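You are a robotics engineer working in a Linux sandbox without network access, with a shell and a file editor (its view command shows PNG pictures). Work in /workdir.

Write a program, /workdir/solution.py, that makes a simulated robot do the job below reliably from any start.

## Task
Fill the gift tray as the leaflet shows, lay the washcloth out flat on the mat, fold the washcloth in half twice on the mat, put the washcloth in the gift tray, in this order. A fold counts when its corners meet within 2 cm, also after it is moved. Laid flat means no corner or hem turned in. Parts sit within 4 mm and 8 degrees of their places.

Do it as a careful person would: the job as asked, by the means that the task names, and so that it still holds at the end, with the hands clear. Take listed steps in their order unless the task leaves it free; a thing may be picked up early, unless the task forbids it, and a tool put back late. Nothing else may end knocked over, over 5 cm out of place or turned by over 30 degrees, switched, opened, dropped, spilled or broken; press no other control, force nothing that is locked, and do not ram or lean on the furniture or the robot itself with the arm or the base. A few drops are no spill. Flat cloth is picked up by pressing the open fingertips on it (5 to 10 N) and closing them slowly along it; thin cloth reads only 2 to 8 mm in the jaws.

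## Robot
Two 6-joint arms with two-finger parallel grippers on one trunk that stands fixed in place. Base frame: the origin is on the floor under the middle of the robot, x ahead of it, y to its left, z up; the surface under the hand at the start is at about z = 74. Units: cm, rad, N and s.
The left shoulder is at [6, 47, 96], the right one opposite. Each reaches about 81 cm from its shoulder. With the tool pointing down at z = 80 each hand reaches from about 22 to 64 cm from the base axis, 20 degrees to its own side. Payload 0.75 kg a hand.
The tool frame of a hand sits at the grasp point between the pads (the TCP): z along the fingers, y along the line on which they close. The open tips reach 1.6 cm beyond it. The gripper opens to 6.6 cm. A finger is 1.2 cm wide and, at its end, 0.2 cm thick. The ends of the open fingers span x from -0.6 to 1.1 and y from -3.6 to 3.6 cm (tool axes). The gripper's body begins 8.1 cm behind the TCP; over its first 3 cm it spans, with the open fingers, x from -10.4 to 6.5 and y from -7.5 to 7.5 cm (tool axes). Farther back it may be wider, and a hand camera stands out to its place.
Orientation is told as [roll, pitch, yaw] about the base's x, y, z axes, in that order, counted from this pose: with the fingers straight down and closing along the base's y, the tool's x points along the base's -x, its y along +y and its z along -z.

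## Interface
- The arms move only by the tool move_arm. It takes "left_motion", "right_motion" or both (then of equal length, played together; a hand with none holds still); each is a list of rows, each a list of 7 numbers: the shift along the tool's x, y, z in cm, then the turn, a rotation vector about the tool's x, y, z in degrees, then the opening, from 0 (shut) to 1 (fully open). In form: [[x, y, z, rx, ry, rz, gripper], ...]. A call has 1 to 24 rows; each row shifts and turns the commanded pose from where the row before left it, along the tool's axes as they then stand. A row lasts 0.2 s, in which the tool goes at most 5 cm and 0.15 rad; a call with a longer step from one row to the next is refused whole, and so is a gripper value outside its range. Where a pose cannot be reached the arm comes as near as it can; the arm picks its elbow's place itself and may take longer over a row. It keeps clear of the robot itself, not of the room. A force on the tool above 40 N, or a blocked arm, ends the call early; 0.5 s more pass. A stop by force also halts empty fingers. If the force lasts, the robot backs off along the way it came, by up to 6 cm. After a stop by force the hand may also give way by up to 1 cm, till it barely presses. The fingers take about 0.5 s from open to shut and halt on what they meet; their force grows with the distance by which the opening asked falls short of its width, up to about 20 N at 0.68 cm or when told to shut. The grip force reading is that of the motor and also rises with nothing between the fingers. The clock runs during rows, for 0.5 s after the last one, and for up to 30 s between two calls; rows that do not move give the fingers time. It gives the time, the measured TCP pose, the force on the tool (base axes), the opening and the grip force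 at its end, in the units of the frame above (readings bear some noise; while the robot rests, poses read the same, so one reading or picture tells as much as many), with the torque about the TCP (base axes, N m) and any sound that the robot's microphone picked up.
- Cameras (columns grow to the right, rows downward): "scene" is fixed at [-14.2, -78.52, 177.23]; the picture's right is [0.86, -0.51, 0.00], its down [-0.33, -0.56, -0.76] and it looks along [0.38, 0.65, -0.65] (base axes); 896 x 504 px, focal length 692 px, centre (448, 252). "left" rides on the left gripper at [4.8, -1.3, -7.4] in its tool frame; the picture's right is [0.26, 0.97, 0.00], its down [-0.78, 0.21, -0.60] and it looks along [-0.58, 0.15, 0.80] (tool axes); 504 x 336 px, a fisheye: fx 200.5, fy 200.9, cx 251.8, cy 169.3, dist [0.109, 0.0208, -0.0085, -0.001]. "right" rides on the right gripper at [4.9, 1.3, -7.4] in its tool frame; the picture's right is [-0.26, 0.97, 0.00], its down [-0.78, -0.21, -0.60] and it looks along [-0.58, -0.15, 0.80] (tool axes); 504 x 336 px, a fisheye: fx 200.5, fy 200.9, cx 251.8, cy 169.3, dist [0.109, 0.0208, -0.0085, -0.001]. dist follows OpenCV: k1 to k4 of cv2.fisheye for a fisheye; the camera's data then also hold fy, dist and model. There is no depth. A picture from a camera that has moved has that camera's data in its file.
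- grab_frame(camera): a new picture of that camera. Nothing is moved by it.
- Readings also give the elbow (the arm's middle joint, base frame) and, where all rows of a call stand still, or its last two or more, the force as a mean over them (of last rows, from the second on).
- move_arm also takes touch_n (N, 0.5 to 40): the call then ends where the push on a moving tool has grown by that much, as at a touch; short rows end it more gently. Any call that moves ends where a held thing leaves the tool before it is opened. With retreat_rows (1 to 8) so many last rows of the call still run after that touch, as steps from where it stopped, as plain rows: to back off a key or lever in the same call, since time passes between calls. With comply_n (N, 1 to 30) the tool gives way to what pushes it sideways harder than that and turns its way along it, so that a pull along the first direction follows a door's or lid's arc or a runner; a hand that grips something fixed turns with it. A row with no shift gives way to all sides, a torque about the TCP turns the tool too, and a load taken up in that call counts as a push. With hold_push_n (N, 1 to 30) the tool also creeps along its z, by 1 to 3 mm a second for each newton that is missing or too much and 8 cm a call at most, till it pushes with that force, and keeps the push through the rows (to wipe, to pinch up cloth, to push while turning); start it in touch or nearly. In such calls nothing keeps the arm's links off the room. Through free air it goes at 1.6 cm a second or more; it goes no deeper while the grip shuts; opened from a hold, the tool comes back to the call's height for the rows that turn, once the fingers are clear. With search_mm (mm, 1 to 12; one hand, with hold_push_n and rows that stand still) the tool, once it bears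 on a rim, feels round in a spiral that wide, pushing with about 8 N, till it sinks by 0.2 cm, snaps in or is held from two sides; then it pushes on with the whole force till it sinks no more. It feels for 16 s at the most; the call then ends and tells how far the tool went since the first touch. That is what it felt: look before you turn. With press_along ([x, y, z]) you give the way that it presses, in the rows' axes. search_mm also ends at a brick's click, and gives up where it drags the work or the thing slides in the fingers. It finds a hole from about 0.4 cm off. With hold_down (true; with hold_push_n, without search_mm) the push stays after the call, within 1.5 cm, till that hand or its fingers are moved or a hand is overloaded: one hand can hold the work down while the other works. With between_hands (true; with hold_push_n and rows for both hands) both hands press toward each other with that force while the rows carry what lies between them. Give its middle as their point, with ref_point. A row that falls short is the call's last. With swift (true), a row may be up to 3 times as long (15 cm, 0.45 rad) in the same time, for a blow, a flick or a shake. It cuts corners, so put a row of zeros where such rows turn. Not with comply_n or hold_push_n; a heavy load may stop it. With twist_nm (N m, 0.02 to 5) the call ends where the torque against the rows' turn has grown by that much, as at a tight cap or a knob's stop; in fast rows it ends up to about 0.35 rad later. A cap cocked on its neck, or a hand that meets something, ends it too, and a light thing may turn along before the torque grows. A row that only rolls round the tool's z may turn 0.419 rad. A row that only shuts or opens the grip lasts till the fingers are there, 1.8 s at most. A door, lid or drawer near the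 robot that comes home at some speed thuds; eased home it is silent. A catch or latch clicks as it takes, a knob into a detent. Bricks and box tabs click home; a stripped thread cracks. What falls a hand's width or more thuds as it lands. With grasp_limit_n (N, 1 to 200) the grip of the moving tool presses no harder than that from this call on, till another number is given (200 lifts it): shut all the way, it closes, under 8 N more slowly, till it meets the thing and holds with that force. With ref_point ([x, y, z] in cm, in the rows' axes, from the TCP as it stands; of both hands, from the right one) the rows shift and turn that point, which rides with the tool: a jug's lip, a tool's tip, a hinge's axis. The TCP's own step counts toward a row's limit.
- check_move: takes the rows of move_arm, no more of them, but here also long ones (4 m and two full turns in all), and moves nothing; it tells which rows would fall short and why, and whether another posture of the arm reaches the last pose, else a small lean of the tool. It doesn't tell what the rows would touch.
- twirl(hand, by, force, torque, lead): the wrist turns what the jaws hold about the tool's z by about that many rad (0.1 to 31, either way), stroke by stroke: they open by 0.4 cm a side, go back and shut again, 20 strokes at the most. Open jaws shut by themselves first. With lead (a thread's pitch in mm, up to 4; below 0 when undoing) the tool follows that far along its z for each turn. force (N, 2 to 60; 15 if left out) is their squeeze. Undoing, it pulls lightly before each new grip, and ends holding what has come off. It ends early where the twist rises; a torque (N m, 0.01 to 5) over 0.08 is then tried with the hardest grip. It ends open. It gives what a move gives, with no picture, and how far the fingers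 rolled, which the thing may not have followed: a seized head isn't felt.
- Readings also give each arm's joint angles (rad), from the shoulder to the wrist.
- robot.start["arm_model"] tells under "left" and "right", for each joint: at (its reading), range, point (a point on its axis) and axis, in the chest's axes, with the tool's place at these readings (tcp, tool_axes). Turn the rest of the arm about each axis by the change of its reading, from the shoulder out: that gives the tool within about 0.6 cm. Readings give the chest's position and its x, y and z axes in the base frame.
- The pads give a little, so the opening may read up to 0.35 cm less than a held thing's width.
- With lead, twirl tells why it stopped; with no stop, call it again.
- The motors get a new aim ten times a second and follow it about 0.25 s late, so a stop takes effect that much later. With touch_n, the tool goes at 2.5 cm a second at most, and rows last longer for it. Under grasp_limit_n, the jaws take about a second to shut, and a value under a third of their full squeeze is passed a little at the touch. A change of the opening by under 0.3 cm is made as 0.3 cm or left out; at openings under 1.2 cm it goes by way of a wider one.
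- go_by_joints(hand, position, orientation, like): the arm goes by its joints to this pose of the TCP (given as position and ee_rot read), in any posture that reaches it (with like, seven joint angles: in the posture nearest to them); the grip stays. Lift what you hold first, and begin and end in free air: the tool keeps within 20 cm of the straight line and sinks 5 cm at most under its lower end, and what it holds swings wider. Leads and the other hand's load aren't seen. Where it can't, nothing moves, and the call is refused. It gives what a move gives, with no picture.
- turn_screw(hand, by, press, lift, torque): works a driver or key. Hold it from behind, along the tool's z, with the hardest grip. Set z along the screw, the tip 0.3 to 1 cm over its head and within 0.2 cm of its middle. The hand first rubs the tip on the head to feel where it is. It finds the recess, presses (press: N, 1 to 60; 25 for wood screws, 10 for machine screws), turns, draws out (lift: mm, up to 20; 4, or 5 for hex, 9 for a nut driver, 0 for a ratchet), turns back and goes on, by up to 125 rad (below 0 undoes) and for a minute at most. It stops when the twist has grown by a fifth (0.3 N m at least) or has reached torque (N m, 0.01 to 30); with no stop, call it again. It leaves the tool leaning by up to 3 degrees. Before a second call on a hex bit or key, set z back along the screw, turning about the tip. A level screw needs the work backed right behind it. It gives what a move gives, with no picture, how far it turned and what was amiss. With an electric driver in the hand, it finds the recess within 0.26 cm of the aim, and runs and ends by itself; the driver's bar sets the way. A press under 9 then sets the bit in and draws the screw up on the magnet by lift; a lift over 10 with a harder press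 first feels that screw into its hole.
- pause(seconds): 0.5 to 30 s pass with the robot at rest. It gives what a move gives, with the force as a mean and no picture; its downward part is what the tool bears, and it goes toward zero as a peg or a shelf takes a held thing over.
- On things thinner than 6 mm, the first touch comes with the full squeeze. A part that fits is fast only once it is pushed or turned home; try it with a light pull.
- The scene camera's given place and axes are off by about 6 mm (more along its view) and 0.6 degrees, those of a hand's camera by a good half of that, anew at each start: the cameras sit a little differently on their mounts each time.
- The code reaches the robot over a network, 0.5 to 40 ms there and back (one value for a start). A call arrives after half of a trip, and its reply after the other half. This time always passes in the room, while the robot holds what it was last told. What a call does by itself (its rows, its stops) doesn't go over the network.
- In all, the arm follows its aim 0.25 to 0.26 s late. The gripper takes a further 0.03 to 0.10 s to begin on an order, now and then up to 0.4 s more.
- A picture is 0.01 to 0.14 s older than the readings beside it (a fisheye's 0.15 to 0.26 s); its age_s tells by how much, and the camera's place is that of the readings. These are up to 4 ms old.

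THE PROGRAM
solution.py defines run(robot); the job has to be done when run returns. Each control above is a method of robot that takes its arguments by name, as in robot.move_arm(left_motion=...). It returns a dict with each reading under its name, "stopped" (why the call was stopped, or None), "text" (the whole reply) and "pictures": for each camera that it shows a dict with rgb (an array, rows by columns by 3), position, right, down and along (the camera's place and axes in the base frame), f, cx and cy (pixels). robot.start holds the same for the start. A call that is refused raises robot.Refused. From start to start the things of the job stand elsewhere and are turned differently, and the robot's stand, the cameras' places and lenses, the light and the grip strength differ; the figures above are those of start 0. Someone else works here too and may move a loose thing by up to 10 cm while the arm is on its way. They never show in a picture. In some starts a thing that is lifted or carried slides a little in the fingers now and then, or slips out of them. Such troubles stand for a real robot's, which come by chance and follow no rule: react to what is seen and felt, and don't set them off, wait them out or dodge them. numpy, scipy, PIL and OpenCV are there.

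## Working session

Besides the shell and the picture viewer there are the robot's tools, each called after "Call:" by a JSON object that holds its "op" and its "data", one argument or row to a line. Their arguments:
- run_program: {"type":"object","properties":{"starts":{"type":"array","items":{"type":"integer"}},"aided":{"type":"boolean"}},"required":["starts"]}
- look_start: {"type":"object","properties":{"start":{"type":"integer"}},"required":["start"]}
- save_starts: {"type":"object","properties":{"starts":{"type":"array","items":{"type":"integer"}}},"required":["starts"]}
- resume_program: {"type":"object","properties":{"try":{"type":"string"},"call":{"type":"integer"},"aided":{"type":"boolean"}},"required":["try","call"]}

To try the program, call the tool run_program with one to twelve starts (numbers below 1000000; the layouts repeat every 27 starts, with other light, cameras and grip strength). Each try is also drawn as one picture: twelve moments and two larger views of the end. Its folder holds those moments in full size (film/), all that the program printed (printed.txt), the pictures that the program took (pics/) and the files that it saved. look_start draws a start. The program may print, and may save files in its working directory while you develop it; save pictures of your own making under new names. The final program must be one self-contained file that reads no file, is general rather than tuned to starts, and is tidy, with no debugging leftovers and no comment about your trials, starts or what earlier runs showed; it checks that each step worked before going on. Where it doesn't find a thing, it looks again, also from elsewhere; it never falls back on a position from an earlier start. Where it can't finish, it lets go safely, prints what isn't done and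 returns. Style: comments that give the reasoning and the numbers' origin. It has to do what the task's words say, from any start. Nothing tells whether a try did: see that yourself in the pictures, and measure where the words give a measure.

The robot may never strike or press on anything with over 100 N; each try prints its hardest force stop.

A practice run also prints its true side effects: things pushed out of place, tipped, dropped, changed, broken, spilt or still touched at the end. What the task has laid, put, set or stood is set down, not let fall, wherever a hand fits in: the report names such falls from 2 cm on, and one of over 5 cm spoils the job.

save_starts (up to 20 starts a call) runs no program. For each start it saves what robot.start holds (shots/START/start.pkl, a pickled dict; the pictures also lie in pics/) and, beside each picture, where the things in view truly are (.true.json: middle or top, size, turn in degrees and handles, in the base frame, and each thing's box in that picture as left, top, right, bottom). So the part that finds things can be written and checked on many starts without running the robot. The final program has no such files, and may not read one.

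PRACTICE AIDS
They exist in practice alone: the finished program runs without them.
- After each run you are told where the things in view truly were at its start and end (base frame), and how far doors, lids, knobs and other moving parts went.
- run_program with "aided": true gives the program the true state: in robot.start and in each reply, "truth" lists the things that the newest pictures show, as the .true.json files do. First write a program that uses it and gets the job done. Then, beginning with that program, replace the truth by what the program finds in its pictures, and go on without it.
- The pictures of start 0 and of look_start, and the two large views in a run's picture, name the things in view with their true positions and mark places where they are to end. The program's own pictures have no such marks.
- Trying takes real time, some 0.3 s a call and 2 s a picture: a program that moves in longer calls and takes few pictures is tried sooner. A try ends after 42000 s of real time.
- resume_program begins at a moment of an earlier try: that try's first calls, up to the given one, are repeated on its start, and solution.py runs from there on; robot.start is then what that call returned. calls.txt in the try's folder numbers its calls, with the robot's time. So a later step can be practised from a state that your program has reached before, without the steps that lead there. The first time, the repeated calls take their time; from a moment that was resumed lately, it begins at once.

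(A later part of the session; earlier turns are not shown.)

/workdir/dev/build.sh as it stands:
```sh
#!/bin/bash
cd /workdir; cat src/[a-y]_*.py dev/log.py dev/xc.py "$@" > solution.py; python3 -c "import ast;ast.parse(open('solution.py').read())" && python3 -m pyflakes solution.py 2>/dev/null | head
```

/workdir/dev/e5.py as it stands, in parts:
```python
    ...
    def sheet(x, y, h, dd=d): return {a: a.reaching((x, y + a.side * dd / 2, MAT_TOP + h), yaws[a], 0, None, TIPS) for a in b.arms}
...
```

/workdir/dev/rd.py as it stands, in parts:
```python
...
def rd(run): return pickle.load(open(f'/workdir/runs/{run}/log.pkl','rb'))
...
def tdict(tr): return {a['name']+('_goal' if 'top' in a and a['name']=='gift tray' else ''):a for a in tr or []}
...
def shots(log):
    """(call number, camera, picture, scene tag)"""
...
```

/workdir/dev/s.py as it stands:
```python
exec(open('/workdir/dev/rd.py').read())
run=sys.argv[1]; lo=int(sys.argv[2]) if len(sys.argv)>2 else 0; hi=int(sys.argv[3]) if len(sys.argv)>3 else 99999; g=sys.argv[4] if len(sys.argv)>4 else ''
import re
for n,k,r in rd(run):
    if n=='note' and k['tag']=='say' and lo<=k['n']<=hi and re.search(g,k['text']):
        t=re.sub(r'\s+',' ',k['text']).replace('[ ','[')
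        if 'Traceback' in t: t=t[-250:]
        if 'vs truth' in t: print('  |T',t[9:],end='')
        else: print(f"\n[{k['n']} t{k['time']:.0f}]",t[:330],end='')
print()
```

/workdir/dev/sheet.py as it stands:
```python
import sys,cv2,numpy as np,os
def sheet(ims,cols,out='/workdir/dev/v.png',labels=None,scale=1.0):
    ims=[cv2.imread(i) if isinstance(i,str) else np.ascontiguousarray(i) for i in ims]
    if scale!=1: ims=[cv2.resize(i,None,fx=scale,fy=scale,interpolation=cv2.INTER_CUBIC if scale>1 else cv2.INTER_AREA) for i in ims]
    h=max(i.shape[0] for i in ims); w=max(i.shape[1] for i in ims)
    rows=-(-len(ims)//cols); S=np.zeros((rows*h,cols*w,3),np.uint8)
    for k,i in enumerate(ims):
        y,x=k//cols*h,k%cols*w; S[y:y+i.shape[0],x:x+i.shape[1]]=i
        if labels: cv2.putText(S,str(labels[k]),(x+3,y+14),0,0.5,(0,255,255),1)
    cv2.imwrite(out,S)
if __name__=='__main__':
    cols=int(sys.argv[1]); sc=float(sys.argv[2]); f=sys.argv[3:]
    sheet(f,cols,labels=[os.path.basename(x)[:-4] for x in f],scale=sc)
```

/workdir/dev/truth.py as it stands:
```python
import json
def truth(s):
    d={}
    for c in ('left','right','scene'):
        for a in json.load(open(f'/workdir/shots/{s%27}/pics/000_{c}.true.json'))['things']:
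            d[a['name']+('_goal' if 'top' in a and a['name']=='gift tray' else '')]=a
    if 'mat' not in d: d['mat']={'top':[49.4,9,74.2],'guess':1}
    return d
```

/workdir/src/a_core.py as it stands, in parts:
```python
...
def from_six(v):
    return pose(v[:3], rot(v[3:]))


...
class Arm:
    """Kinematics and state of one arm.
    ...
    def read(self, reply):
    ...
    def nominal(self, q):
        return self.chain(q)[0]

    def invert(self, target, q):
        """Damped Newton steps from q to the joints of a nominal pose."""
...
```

```bash
cd /workdir; python3 dev/s.py 009_start1 0 130;  python3 dev/s.py 009_start2 0 130
```

```text
[36 t31] audit stock tray -0.03,0.06,-0.02,0d | insert 0.02,-0.04,-0.07,-0d | card r -0.04,-0.02,-0.02,-0d | card -0.04,-0.02,-0.02,-0d | soap -0.05,0.00,-0.21,0d | candle 0.00,0.11,-0.26,0d | bottle -0.07,-0.06,-0.11,0d | lip ba -0.07,0.06,-0.16,0d
[36 t31] tray shift [0. 0. 0.]
[39 t40] refit insert [0.01 0.04 0.08 0.01 0.14 -0.12] 0.96 336  |T  [0.03 -0. 0.01] -0.3
[42 t43] take insert [-0.06 0.15 -0.1 ] [1.1 -0.2 0.8]
[43 t44] width 5.75 32.3
[48 t51] refit insert held [-0.03 0.07 -0.03 0.23 0.06 0.48] 0.8 262  |T  [-0.06 -0.05 -0.02] 0.3
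[49 t52] set down insert [-0.12 -0.16 -0.03 -0. 0.01 -0.01] [-1.4 3. 6.5]
[55 t62] refit insert [0.05 -0.01 -0.02 -0.04 -0.04 0.11] 0.89 304  |T  [0.02 -0.05 -0.02] 0.5
[59 t65] take insert [0.13 0.25 0.37] [-0.4 0.9 1.6]
[60 t66] width 5.73 33.0
[64 t72] refit insert held [-0.04 -0.02 -0.02 -0.08 0.83 0.07] 0.81 255  |T  [-0.1 0.12 0. ] 0.4
[64 t72] refit tray [0.04 0. 0. 0. 0.02 -0.09] 0.44 8  |T  [-0.03 0.06 -0.02] 0.2
[97 t102] refit insert held [0.02 -0.01 0.01 -0.43 -0.12 -0. ] 0.76 239  |T  [0.15 0. -0.02] 0.3
[97 t102] refit tray [0. 0. 0. -0. 0. 0.] 0.0 0  |T  [3.11 3.04 0.2 ] 90.1

[36 t30] audit stock tray 0.01,0.12,-0.08,0d | insert 0.04,-0.00,-0.00,0d | card r 0.02,-0.03,-0.02,-0d | card 0.02,-0.03,-0.02,-0d | soap 0.05,-0.02,-0.29,0d | candle 0.08,0.03,-0.29,0d | bottle 0.01,0.11,-0.19,0d | lip ba -0.00,0.09,-0.20,0d
[36 t30] tray shift [0. 0. 0.]
[39 t38] refit insert [0.03 -0.16 -0.01 -0.31 -0.08 -0.02] 0.79 225  |T  [0.07 -0.16 -0.01] 0.2
[50 t55] refit insert [-0.04 -0.11 -0.09 -0.07 0.27 -0.08] 0.89 309  |T  [0.01 -0.13 0.02] -0.3
[54 t58] take insert [-0.11 0.11 -0.14] [0.6 -1.3 0.8]
[55 t59] width 5.74 33.0
[60 t66] refit insert held [0.06 -0.05 0.01 -0.14 -0.01 -0.15] 0.82 260  |T  [-0.07 -0.02 -0.03] 0.3
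[61 t68] set down insert [-0.09 0.11 -0.01 0. -0. -0. ] [-1.6 2.4 8.8]
[67 t77] refit insert [0.02 -0.05 -0.04 -0.03 -0.21 0.1 ] 0.89 322  |T  [-0.05 -0.06 -0.04] -0.2
[69 t79] take insert [-0.06 0.05 0.24] [-0.5 0.1 0.8]
[70 t80] width 5.74 32.6
[74 t85] refit insert held [0.01 -0.04 -0.05 -0.39 -0.38 0.22] 0.86 287  |T  [0. 0.05 -0.04] 0.2
[74 t85] refit tray [0.05 0.03 0.04 0.09 -0.09 0.18] 0.7 57  |T  [0.06 0.15 -0.05] 0.5
[78 t88] over [0.02 0.13 2.18 -0.07 0.05 -0.41] [-1.2 -1.3 -1.9]
[79 t90] down [0.21 0.3 1.87 0.51 -0.64 -0.05] [-4.7 0. 19.8]
[82 t99] STOP stopped in row 4 (right hand): it sank and bears again, or is held from two sides; the commanded pose is now the measured one
[82 t99] search [-0.17 -0.32 -0.02 -0.05 -2.82 0.56] [-1.1 0.6 1.5] ['the right tool went since the first touch: [-0.45, -0.64, -1.89]']
[88 t103] refit tray [0.06 0.1 -0.35 -0.38 0.36 1.04] 0.69 86  |T  [0.62 0.23 -0.39] 0.6
[88 t103] seated insert [-0.53 -0.12 0.44 -0.07 -0.39 -0.65] 0.93
[94 t110] seated insert [-0.54 -0.14 0.51 -0.36 0.16 -0.44] 0.84
[94 t110] LOST the insert is not in its seat
[103 t121] refit insert [0.04 -0. -0.12 0.08 -0.47 -0.2 ] 0.9 326  |T  [-0.05 0.09 0.01] -0.1
[106 t124] take insert [-0.05 0.04 -0.17] [0.7 -0.1 0.5]
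[107 t125] width 5.74 33.0
[111 t128] refit insert held [-0.03 -0.04 -0.01 -0.25 -0.12 0.2 ] 0.87 295  |T  [0.05 0.04 0. ] 0.4
[111 t128] refit tray [0.08 -0.22 -0.08 -0.08 -0. -0.18] 0.59 33  |T  [0.71 0.01 -0.48] 0.4
[115 t131] over [0.08 0.03 2.34 0.2 -0.15 0.03] [-1.9 -0.2 1.1]
[116 t132] down [0.22 0.03 1.5 0.18 -0.41 0.04] [-1.4 -0.4 10.9]
[119 t150] search [0.23 -0.09 1.28 0.03 -1.06 0.93] [1.2 2.9 4.3] ['the right tool went since the first touch: [-0.01, -0.11, -0.21]']
[123 t153] refit insert held [0.22 0.01 0.23 0.04 -5.61 -0.23] 0.82 275
[123 t153] refit tray [0.07 0.17 -0.24 -0.09 0.19 -0.61] 0.59 48  |T  [1.08 0.27 -0.72] -0.2
[127 t156] over [0.16 -0.41 1.9 -0.16 -0.04 -0.6 ] [0.5 0.7 -0.9]
[128 t158] down [0.35 -0.33 1.82 0.1 -0.67 -0.69] [-3.9 -1.2 18.9]
```

```bash
cd /workdir; cat > dev/jt.py <<'E'
exec(open('/workdir/dev/rd.py').read())
def track(run,h):
    log=rd(run); a=Arm(h,log[0][2]); cmd=None; aim=a.q.copy(); out=[]; n=0
    cmd=a.nominal(a.q)
    for nm,k,r in log:
        if nm in('note','start'): continue
        n+=1
        if nm=='grab_frame': continue
        q0=a.q.copy(); aim0=aim.copy(); a.read(r); rows=k.get(h+'_motion')
        if rows:
            for w in rows: cmd=cmd@from_six(np.r_[w[:3],np.radians(w[3:6])]); aim=a.invert(cmd,aim)
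        if r['stopped'] and 'measured one' in r['stopped']: cmd=a.nominal(a.q); aim=a.q.copy()
        out.append(dict(n=n,nm=nm,rows=len(rows) if rows else 0,opt={x:v for x,v in k.items() if 'motion' not in x and x!='press_along'},daim=aim-aim0,dq=a.q-q0,lag=a.q-aim,F=a.force,p=a.nominal(a.q)[:3,3],dp=(a.nominal(a.q)-a.nominal(q0))[:3,3],q=a.q.copy(),t=r['time']))
    return out
if __name__=='__main__':
    np.set_printoptions(formatter={'float':lambda x:f'{x:5.0f}'})
    for o in track(sys.argv[1],sys.argv[2]):
        if int(sys.argv[3])<=o['n']<=int(sys.argv[4]): print(o['n'],o['nm'][:5],f"{o['rows']:2d}",'da',o['daim']*1e3,'dq',o['dq']*1e3,'lag',o['lag']*1e3,'dp',o['dp']*100,'Fz%5.1f'%o['F'][2],o['opt'] or '')
E
python3 dev/jt.py 009_start7 right 78 126
```

```text
78 pause  0 da [    0     0     0     0     0     0] dq [   -1     1    -2     2    -0    -0] lag [   -3     2     2   -17     3    -1] dp [    2     4    -1] Fz  1.9 {'seconds': 0.5}
80 move_  1 da [   -0    31   -25   -23     9    -1] dq [    0    30   -21   -17     7     0] lag [   -2     1     5   -10     2    -0] dp [   30    -6   -98] Fz  0.3 
81 move_  2 da [    1    27    18    12   -36     6] dq [    1    27    -2     8   -30     4] lag [   -2     2   -14   -14     8    -3] dp [   -9    25  -142] Fz  1.2 
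82 move_  2 da [    0     0     0     0     0     0] dq [    1     2    -1    -1     1     6] lag [   -2     3   -15   -16     9     3] dp [   -2    -2    -7] Fz  3.3 {'grasp_limit_n': 200}
83 move_  2 da [   -1   -34    -3   -12    23   -14] dq [   -0    -1    -1    -5    18   -12] lag [   -1    37   -13    -8     3     5] dp [   -3   -33     8] Fz -2.1 
84 move_ 16 da [-1064  -445   759    -6  -327 -2008] dq [-1057  -484   781    11  -333 -2015] lag [    6    -2    10     9    -2    -2] dp [ 1356 -4515   320] Fz -1.1 
85 pause  0 da [    0     0     0     0     0     0] dq [    0     1    -1     0     1     0] lag [    6    -1     9     9    -1    -2] dp [    3     1     1] Fz -0.5 {'seconds': 0.5}
87 move_  1 da [   -6    25    -1    10   -25   -11] dq [   -4    23    -1    10   -20   -12] lag [    8    -3     9     9     4    -3] dp [    8     0   -87] Fz -1.0 
88 move_  1 da [   -0     2    11    -2    -4     1] dq [    1     2    -0    -0    -4     2] lag [    9    -3    -1    10     4    -3] dp [    5     5    -8] Fz -0.3 
89 move_  1 da [    0    -1    -0    -1     0    -0] dq [   -0    -0     0    -0    -0    -0] lag [    9    -2    -1    12     4    -2] dp [   -0    -1    -0] Fz  0.6 
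90 move_  1 da [    0    -1    -0    -1     0    -0] dq [   -0     0     0    -0    -0     0] lag [    9    -1    -1    13     4    -2] dp [    0     0    -1] Fz -0.7 
91 move_  4 da [   -0    32     5    -2   -34    -0] dq [   -2    25     1    -1   -36    -1] lag [    8    -8    -5    14     1    -3] dp [   28    -7   -98] Fz  1.4 
92 move_  2 da [   -0    30    -2    -0   -37    -0] dq [   -0    10    -1    -0    -9     0] lag [    8   -29    -4    14    30    -2] dp [    5    -0   -36] Fz 24.1 
93 move_  4 da [    0     0     0     0     0     0] dq [    0    -1     0     0     1     0] lag [    8   -30    -4    14    31    -2] dp [   -1     1     4] Fz  1.9 {'hold_push_n': 8}
94 move_  2 da [    1   -56   -10     0    56     0] dq [   -1   -37    -4     2    60    -3] lag [    7   -11     3    16    35    -5] dp [  -44    -2   150] Fz -4.0 
95 move_  3 da [   -1     0    14    -3     0     4] dq [   -1   -21    -1    -5    12    -2] lag [    7   -32   -13    14    46   -11] dp [   12   -11    81] Fz -0.1 
96 pause  0 da [    0     0     0     0     0     0] dq [   -0    -0     1    -1    -6     2] lag [    7   -32   -12    13    40    -8] dp [   10    -1     0] Fz -1.3 {'seconds': 0.5}
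98 move_  1 da [   -6    63   -90    15   113   -17] dq [   -4    57   -66    14    99   -12] lag [    9   -39    13    12    26    -3] dp [  -18     4   -70] Fz -1.0 
99 move_  1 da [    9    18   -14   -12     4    14] dq [   -1    22   -19    -8     9     6] lag [   -1   -35     8    17    32   -11] dp [   25   -16   -44] Fz -1.5 
100 move_  1 da [    0   -14     8     2    -2    -0] dq [    2     0    -1    -4     3     7] lag [    1   -21    -2    10    37    -4] dp [   -2     1     1] Fz -1.9 
101 move_  1 da [    0     0    -0    11     0   -14] dq [    0     0    -0     5    -0    -5] lag [    1   -21    -2     5    36     5] dp [    1     8    -1] Fz -2.1 
102 move_  5 da [    2    42     2     1   -31     1] dq [    2     7    -2     6   -11    -7] lag [    2   -56    -6     9    56    -2] dp [   16    16   -27] Fz 21.3 
103 pause  0 da [    0     0     0     0     0     0] dq [    0     0    -1     0     1     1] lag [    2   -55    -7     9    57    -1] dp [    2     1     1] Fz 21.6 {'seconds': 0.5}
105 move_  4 da [    9   -60    43   -18   -43    37] dq [    7    -4    50   -27  -100    38] lag [    0     0     0     0     0     0] dp [    3   -12   -95] Fz  3.3 {'hold_push_n': 8, 'search_mm': 4}
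106 move_  2 da [    0   -52   -13     0    55    -0] dq [    1   -36    -1    -2    53     2] lag [    1    16    12    -3    -2     3] dp [  -44    -4   144] Fz -3.1 
107 move_  3 da [   -8    26   -27    25    65   -33] dq [   -5     1   -28    25    67   -33] lag [    4    -9    11    -2    -1     3] dp [  -21    18    63] Fz -0.1 
108 pause  0 da [    0     0     0     0     0     0] dq [   -0     0    -0    -0    -0    -0] lag [    4    -8    10    -2    -1     3] dp [    1     0    -1] Fz -1.0 {'seconds': 0.5}
110 move_  1 da [   -5    40   -49     0    49     1] dq [   -3    42   -49    -0    51    -2] lag [    5    -6    10    -3     2     0] dp [   31   -13   -48] Fz -0.8 
111 move_  1 da [   -1    12    -6     5    -8    10] dq [   -1    10    -5     5   -11     3] lag [    5    -8    12    -2    -1    -7] dp [   24     7   -33] Fz -0.5 
112 move_  1 da [    0     2    -1   -12     2    -0] dq [   -0     7    -9    -8     6     6] lag [    4    -3     4     2     3    -0] dp [   15   -14    -7] Fz -0.7 
113 move_  1 da [    1   -15     9    12    -1   -13] dq [   -0     0    -0     6     2    -5] lag [    3    13    -5    -4     6     8] dp [   -3     8     0] Fz -2.9 
114 move_  5 da [    1    41     4    -1   -32    -1] dq [   -0    17     8     2   -40    -2] lag [    2   -11    -1    -1    -2     7] dp [   17     3   -92] Fz  2.1 
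115 move_  2 da [   -0    26    -1     1   -40    -1] dq [   -0    10    -1     0    -3    -1] lag [    2   -28    -2    -1    35     7] dp [   -4    -1   -35] Fz 22.3 
116 move_  4 da [    0     0     0     0     0     0] dq [    0     0    -1     0     3    -1] lag [    2   -28    -4    -1    38     6] dp [   -1     2     3] Fz  2.2 {'hold_push_n': 8}
117 move_  2 da [    0   -53    -8    -1    52     1] dq [    0   -34    -3     0    49    -3] lag [    3    -9     2     0    35     2] dp [  -30     1   149] Fz -3.1 
118 move_  3 da [    1     1    14    -5     4     6] dq [   -0   -25     5    -5     0     1] lag [    1   -35    -7    -0    31    -3] dp [   17    -9    87] Fz -1.7 
119 pause  0 da [    0     0     0     0     0     0] dq [   -0    -0     1    -1     5     6] lag [    1   -35    -6    -2    36     4] dp [  -12    -4     1] Fz -1.3 {'seconds': 0.5}
121 move_  1 da [   -7    67   -91    14   110   -19] dq [   -1    66   -77    11   102   -12] lag [    7   -36     8    -4    28    11] dp [    0    16   -68] Fz -1.5 
122 move_  1 da [   -1    17   -10   -13     2    14] dq [   -4    18   -11    -5     6     0] lag [    4   -35     7     3    32    -3] dp [    6   -25   -45] Fz -0.2 
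123 move_  1 da [   10    -1     2    13    -2     1] dq [   -0     1    -2     7     1     3] lag [   -6   -33     3    -2    35    -1] dp [    2    13    -0] Fz -0.6 
124 move_  4 da [    0    28     8   -12   -29   -16] dq [    4    25     1   -11   -28    -5] lag [   -2   -36    -4    -1    37    10] dp [    8    -3  -111] Fz  1.1 
125 move_  2 da [   -0    29    -5     0   -21    -1] dq [    1    25     1     0   -22     1] lag [   -1   -40     2    -0    35    12] dp [   -2     4  -107] Fz  4.9 
126 pause  0 da [    0     0     0     0     0     0] dq [   -0     0    -0    -0     0    -0] lag [   -1   -40     1    -0    36    12] dp [    1    -0     0] Fz  5.5 {'seconds': 0.5}
```

```bash
cd /workdir
cat > dev/show.py <<'E'
exec(open('/workdir/dev/rd.py').read())
# usage: show.py cols scale run:n,n,n run:n ...   (pictures at or just before call n)
cols=int(sys.argv[1]); sc=float(sys.argv[2]); ims=[]; lab=[]
for a in sys.argv[3:]:
    run,ns=a.split(':'); S=shots(rd(run))
    for n in ns.split(','):
        if '-' in n: lo,hi=map(int,n.split('-')); L=[s for s in S if lo<=s[0]<=hi]
        else: L=[[s for s in S if s[0]<=int(n)][-1]]
        for s in L: ims.append(cv2.resize(s[2]['rgb'][:,:,::-1],(504,336))); lab.append(f'{run[-7:]} {s[0]} {s[1][0]} {s[3]}')
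sheet(ims,cols,labels=lab,scale=sc)
E
python3 dev/show.py 3 1 009_start1:64 009_start12:78 009_start7:86,131,141,148
```

```text
(no output)
```

View /workdir/dev/v.png

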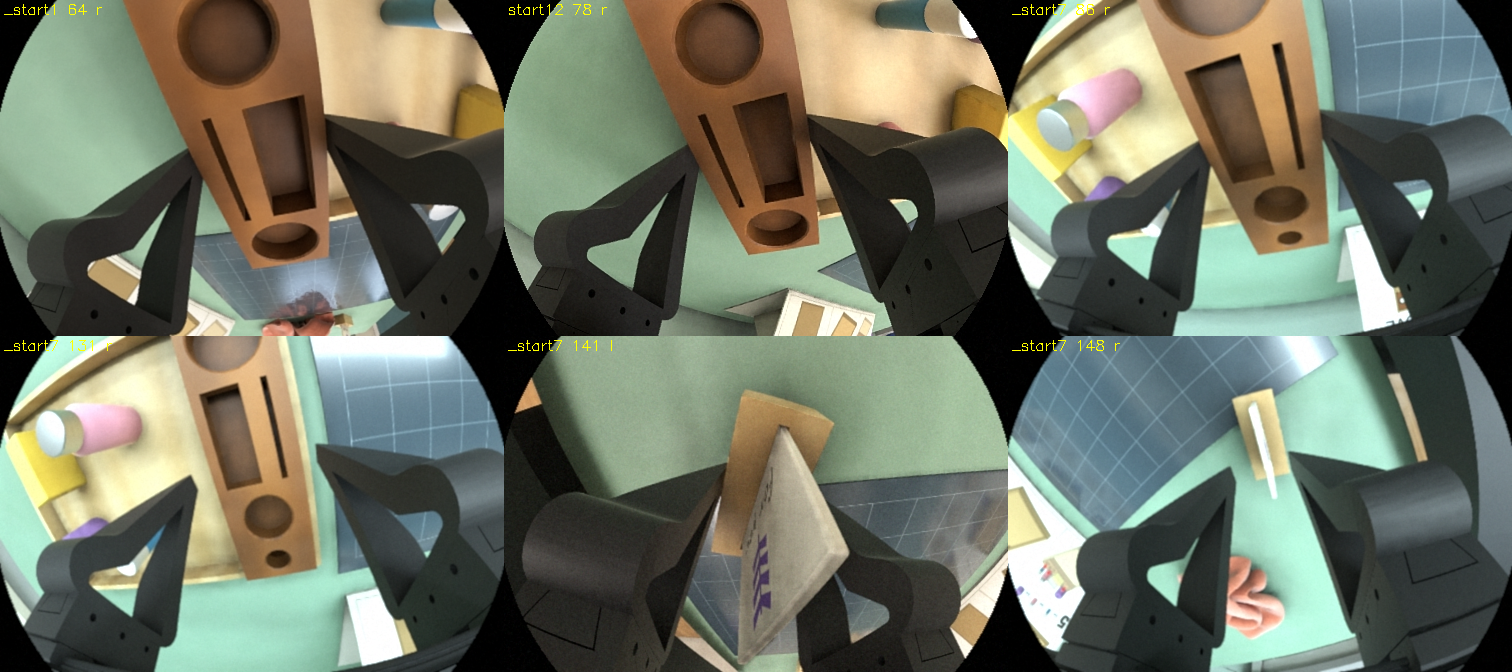

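```bash
cd /workdir; python3 - <<'E'
exec(open('/workdir/dev/rd.py').read())
log=rd('009_start12'); n=0
for nm,k,r in log:
    if nm in('note','start'): continue
    n+=1
    if 76<=n<=84:
        t=tdict(r.get('truth'))
        print(n,nm,len(k.get('right_motion',[])),r.get('right_position'),r.get('right_ee_rot'),r.get('right_gripper_width'),r.get('right_contact_force'),r.get('stopped'),[l for l in r['text'].split('\n') if 'sound' in l.lower() or 'thud' in l])
        for a in ('wooden insert','bath salts bottle'):
            if a in t and nm=='grab_frame': print('    ',a,t[a]['centre'],t[a]['yaw'],t[a]['tilt'])
E
python3 dev/show.py 3 0.8 009_start12:79-95
```

```text
76 move_arm 23 [56.69, -54.43, 80.42] [0.025, -0.079, 0.916] 5.75 [0.6, 1.1, 1.2] None []
77 pause 0 [56.71, -54.42, 80.35] [0.025, -0.079, 0.916] 5.75 [-0.2, 0.3, 1.2] None []
78 grab_frame 0 None None None None None []
     wooden insert [56.5, -54.4, 77.9] -123.0 0
     bath salts bottle [50.9, -45.2, 78.1] -123.0 0
79 move_arm 13 [50.54, -61.36, 98.04] [0.077, 0.023, -0.709] 5.75 [0.1, -0.1, -3.2] None []
80 pause 0 [50.49, -61.36, 98.13] [0.077, 0.023, -0.714] 5.75 [-0.9, -0.1, -2.3] None []
81 grab_frame 0 None None None None None []
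     wooden insert [50.1, -61.1, 95.7] 142.0 2
     bath salts bottle [51.1, -45.8, 78.1] -125.0 0
82 move_arm 10 [47.1, -43.0, 97.83] [0.072, -0.054, 0.504] 0.0 [2.5, 0.2, -0.3] stopped in row 10 (right hand): the held thing left the tool; the commanded pose is now the measured one ['heard: thud']
83 move_arm 11 [50.93, -55.11, 98.49] [0.086, 0.019, -0.572] 6.6 [0.3, -0.3, 0.8] None []
84 pause 0 [50.93, -55.1, 98.44] [0.086, 0.019, -0.572] 6.6 [1.0, 0.2, 1.4] None []
```

View /workdir/dev/v.png

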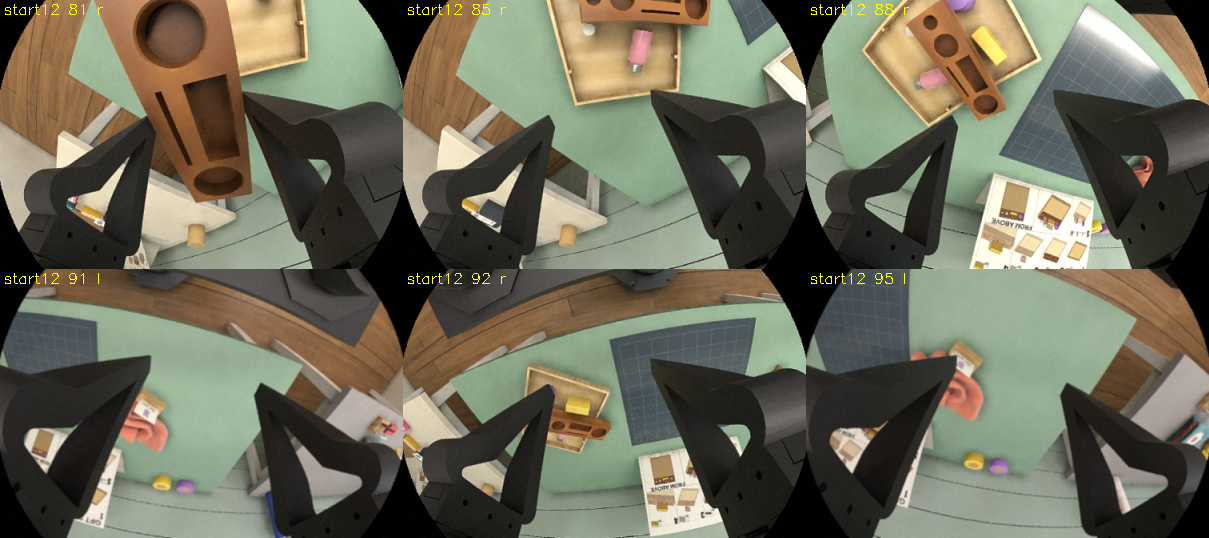

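```bash
cd /workdir; python3 - <<'E'
exec(open('/workdir/dev/rd.py').read())
from truth import truth
log=rd('009_start7'); a=Arm('left',log[0][2]); print(a.range.T, a.axes, a.shoulder)
for s in range(27):
    t=truth(s); print(s,*[f"{n[:4]}({t[n]['centre'][0]:.1f},{t[n]['centre'][1]:.1f},{t[n].get('yaw',0):.0f})" if n in t else '-' for n in ('gift tray','wooden insert','gift card','washcloth')],t['mat']['top'][:2],end=' | ' if s%2==0 else '\n')
E
```

```text
[[-3.05 -1.82  0.03 -3.05 -1.83 -3.05]
 [ 3.05  1.22  3.11  3.05  2.2   3.05]] [[ 0.    0.   -1.  ]
 [ 0.85  0.53  0.  ]
 [ 0.85  0.53  0.  ]
 [-0.52  0.84 -0.15]
 [ 0.85  0.53  0.  ]
 [ 0.01 -0.02  1.  ]] [ 6.02 47.   95.98]
0 gift(37.8,-21.3,-111) wood(23.1,39.9,-87) gift(31.5,41.1,-108) wash(54.1,40.4,0) [39.4, 9.0] | 1 gift(40.0,-38.2,-88) wood(28.0,31.2,-89) gift(38.0,21.9,-63) wash(50.0,19.1,0) [44.4, -6.0]
2 gift(42.8,-43.3,2) wood(23.2,37.4,91) gift(38.7,42.2,-93) wash(47.0,37.1,0) [39.4, -1.0] | 3 gift(38.8,-28.6,-154) wood(25.4,30.3,-87) gift(34.7,33.5,-125) wash(44.3,29.6,0) [39.4, -1.0]
4 gift(55.7,-30.6,-150) wood(32.7,44.0,-84) gift(44.1,38.5,-57) wash(56.4,37.8,0) [49.4, 9] | 5 gift(45.0,-24.3,85) wood(28.3,20.6,-87) gift(34.2,39.7,-63) wash(56.3,35.9,0) [39.4, -1.0]
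6 gift(36.4,-34.5,23) wood(34.5,20.3,-64) gift(21.9,31.3,-100) wash(49.2,31.4,0) [39.4, -1.0] | 7 gift(44.0,-43.5,-1) wood(24.0,8.3,-84) gift(35.6,15.7,-111) wash(48.3,18.1,0) [39.4, -21.0]
8 gift(47.2,-35.2,30) wood(29.8,11.8,118) gift(31.7,29.1,-120) wash(51.5,18.5,0) [39.4, -11.0] | 9 gift(44.5,-37.8,150) wood(27.3,10.1,105) gift(38.1,29.2,-110) wash(55.4,18.0,0) [39.4, -11.0]
10 gift(44.6,-36.6,-21) wood(25.6,29.6,-87) gift(36.0,33.9,-78) wash(48.6,19.3,0) [39.4, -6.0] | 11 gift(34.9,-35.0,18) wood(22.9,22.8,-92) gift(35.7,22.1,-104) wash(47.4,22.3,0) [39.4, -11.0]
12 gift(55.2,-41.1,-123) wood(33.6,21.5,-79) gift(48.5,23.5,-118) wash(57.8,19.9,0) [49.4, -11.0] | 13 gift(52.0,-37.7,-20) wood(29.9,41.4,-86) gift(46.0,45.6,-118) wash(50.8,29.9,0) [44.4, 4.0]
14 gift(40.7,-28.6,-9) wood(34.8,20.6,78) gift(29.5,41.1,-71) wash(55.1,30.4,0) [39.4, -1.0] | 15 gift(43.8,-26.4,-67) wood(24.6,35.1,-90) gift(36.5,37.4,-85) wash(54.7,29.5,0) [39.4, -1.0]
16 gift(46.8,-44.6,-110) wood(28.6,26.8,-85) gift(37.0,36.5,-110) wash(57.2,31.7,0) [44.4, -6.0] | 17 gift(45.4,-29.7,-50) wood(24.7,34.8,-98) gift(34.3,34.8,-81) wash(53.7,27.7,0) [39.4, -1.0]
18 gift(37.3,-45.2,134) wood(24.6,34.1,-81) gift(37.5,42.1,-62) wash(55.7,30.3,0) [39.4, -1.0] | 19 gift(37.4,-45.6,-169) wood(24.8,13.3,-88) gift(39.2,16.3,-101) wash(44.8,11.3,0) [39.4, -21.0]
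20 gift(45.6,-44.9,112) wood(23.4,30.1,-97) gift(32.7,26.9,-100) wash(45.0,31.6,0) [39.4, -1.0] | 21 gift(45.2,-51.8,7) wood(32.2,14.4,88) gift(33.7,34.5,-61) wash(56.1,23.1,0) [44.4, -6.0]
22 gift(45.4,-45.3,171) wood(24.1,19.0,-98) gift(38.4,29.6,-99) wash(52.1,24.0,0) [39.4, -11.0] | 23 gift(44.0,-23.1,121) wood(38.2,40.2,89) gift(27.8,49.8,-55) wash(49.2,41.4,0) [39.4, 9.0]
24 gift(54.1,-34.1,28) wood(32.8,40.2,-85) gift(40.2,39.2,-83) wash(57.4,46.6,0) [49.4, 9.0] | 25 gift(39.1,-32.8,-132) wood(25.2,19.3,-83) gift(38.3,29.0,-79) wash(55.0,19.5,0) [39.4, -11.0]
26 gift(44.0,-46.5,120) wood(26.9,27.2,-89) gift(45.1,34.6,-105) wash(52.1,27.3,0) [44.4, -6.0] | 
```

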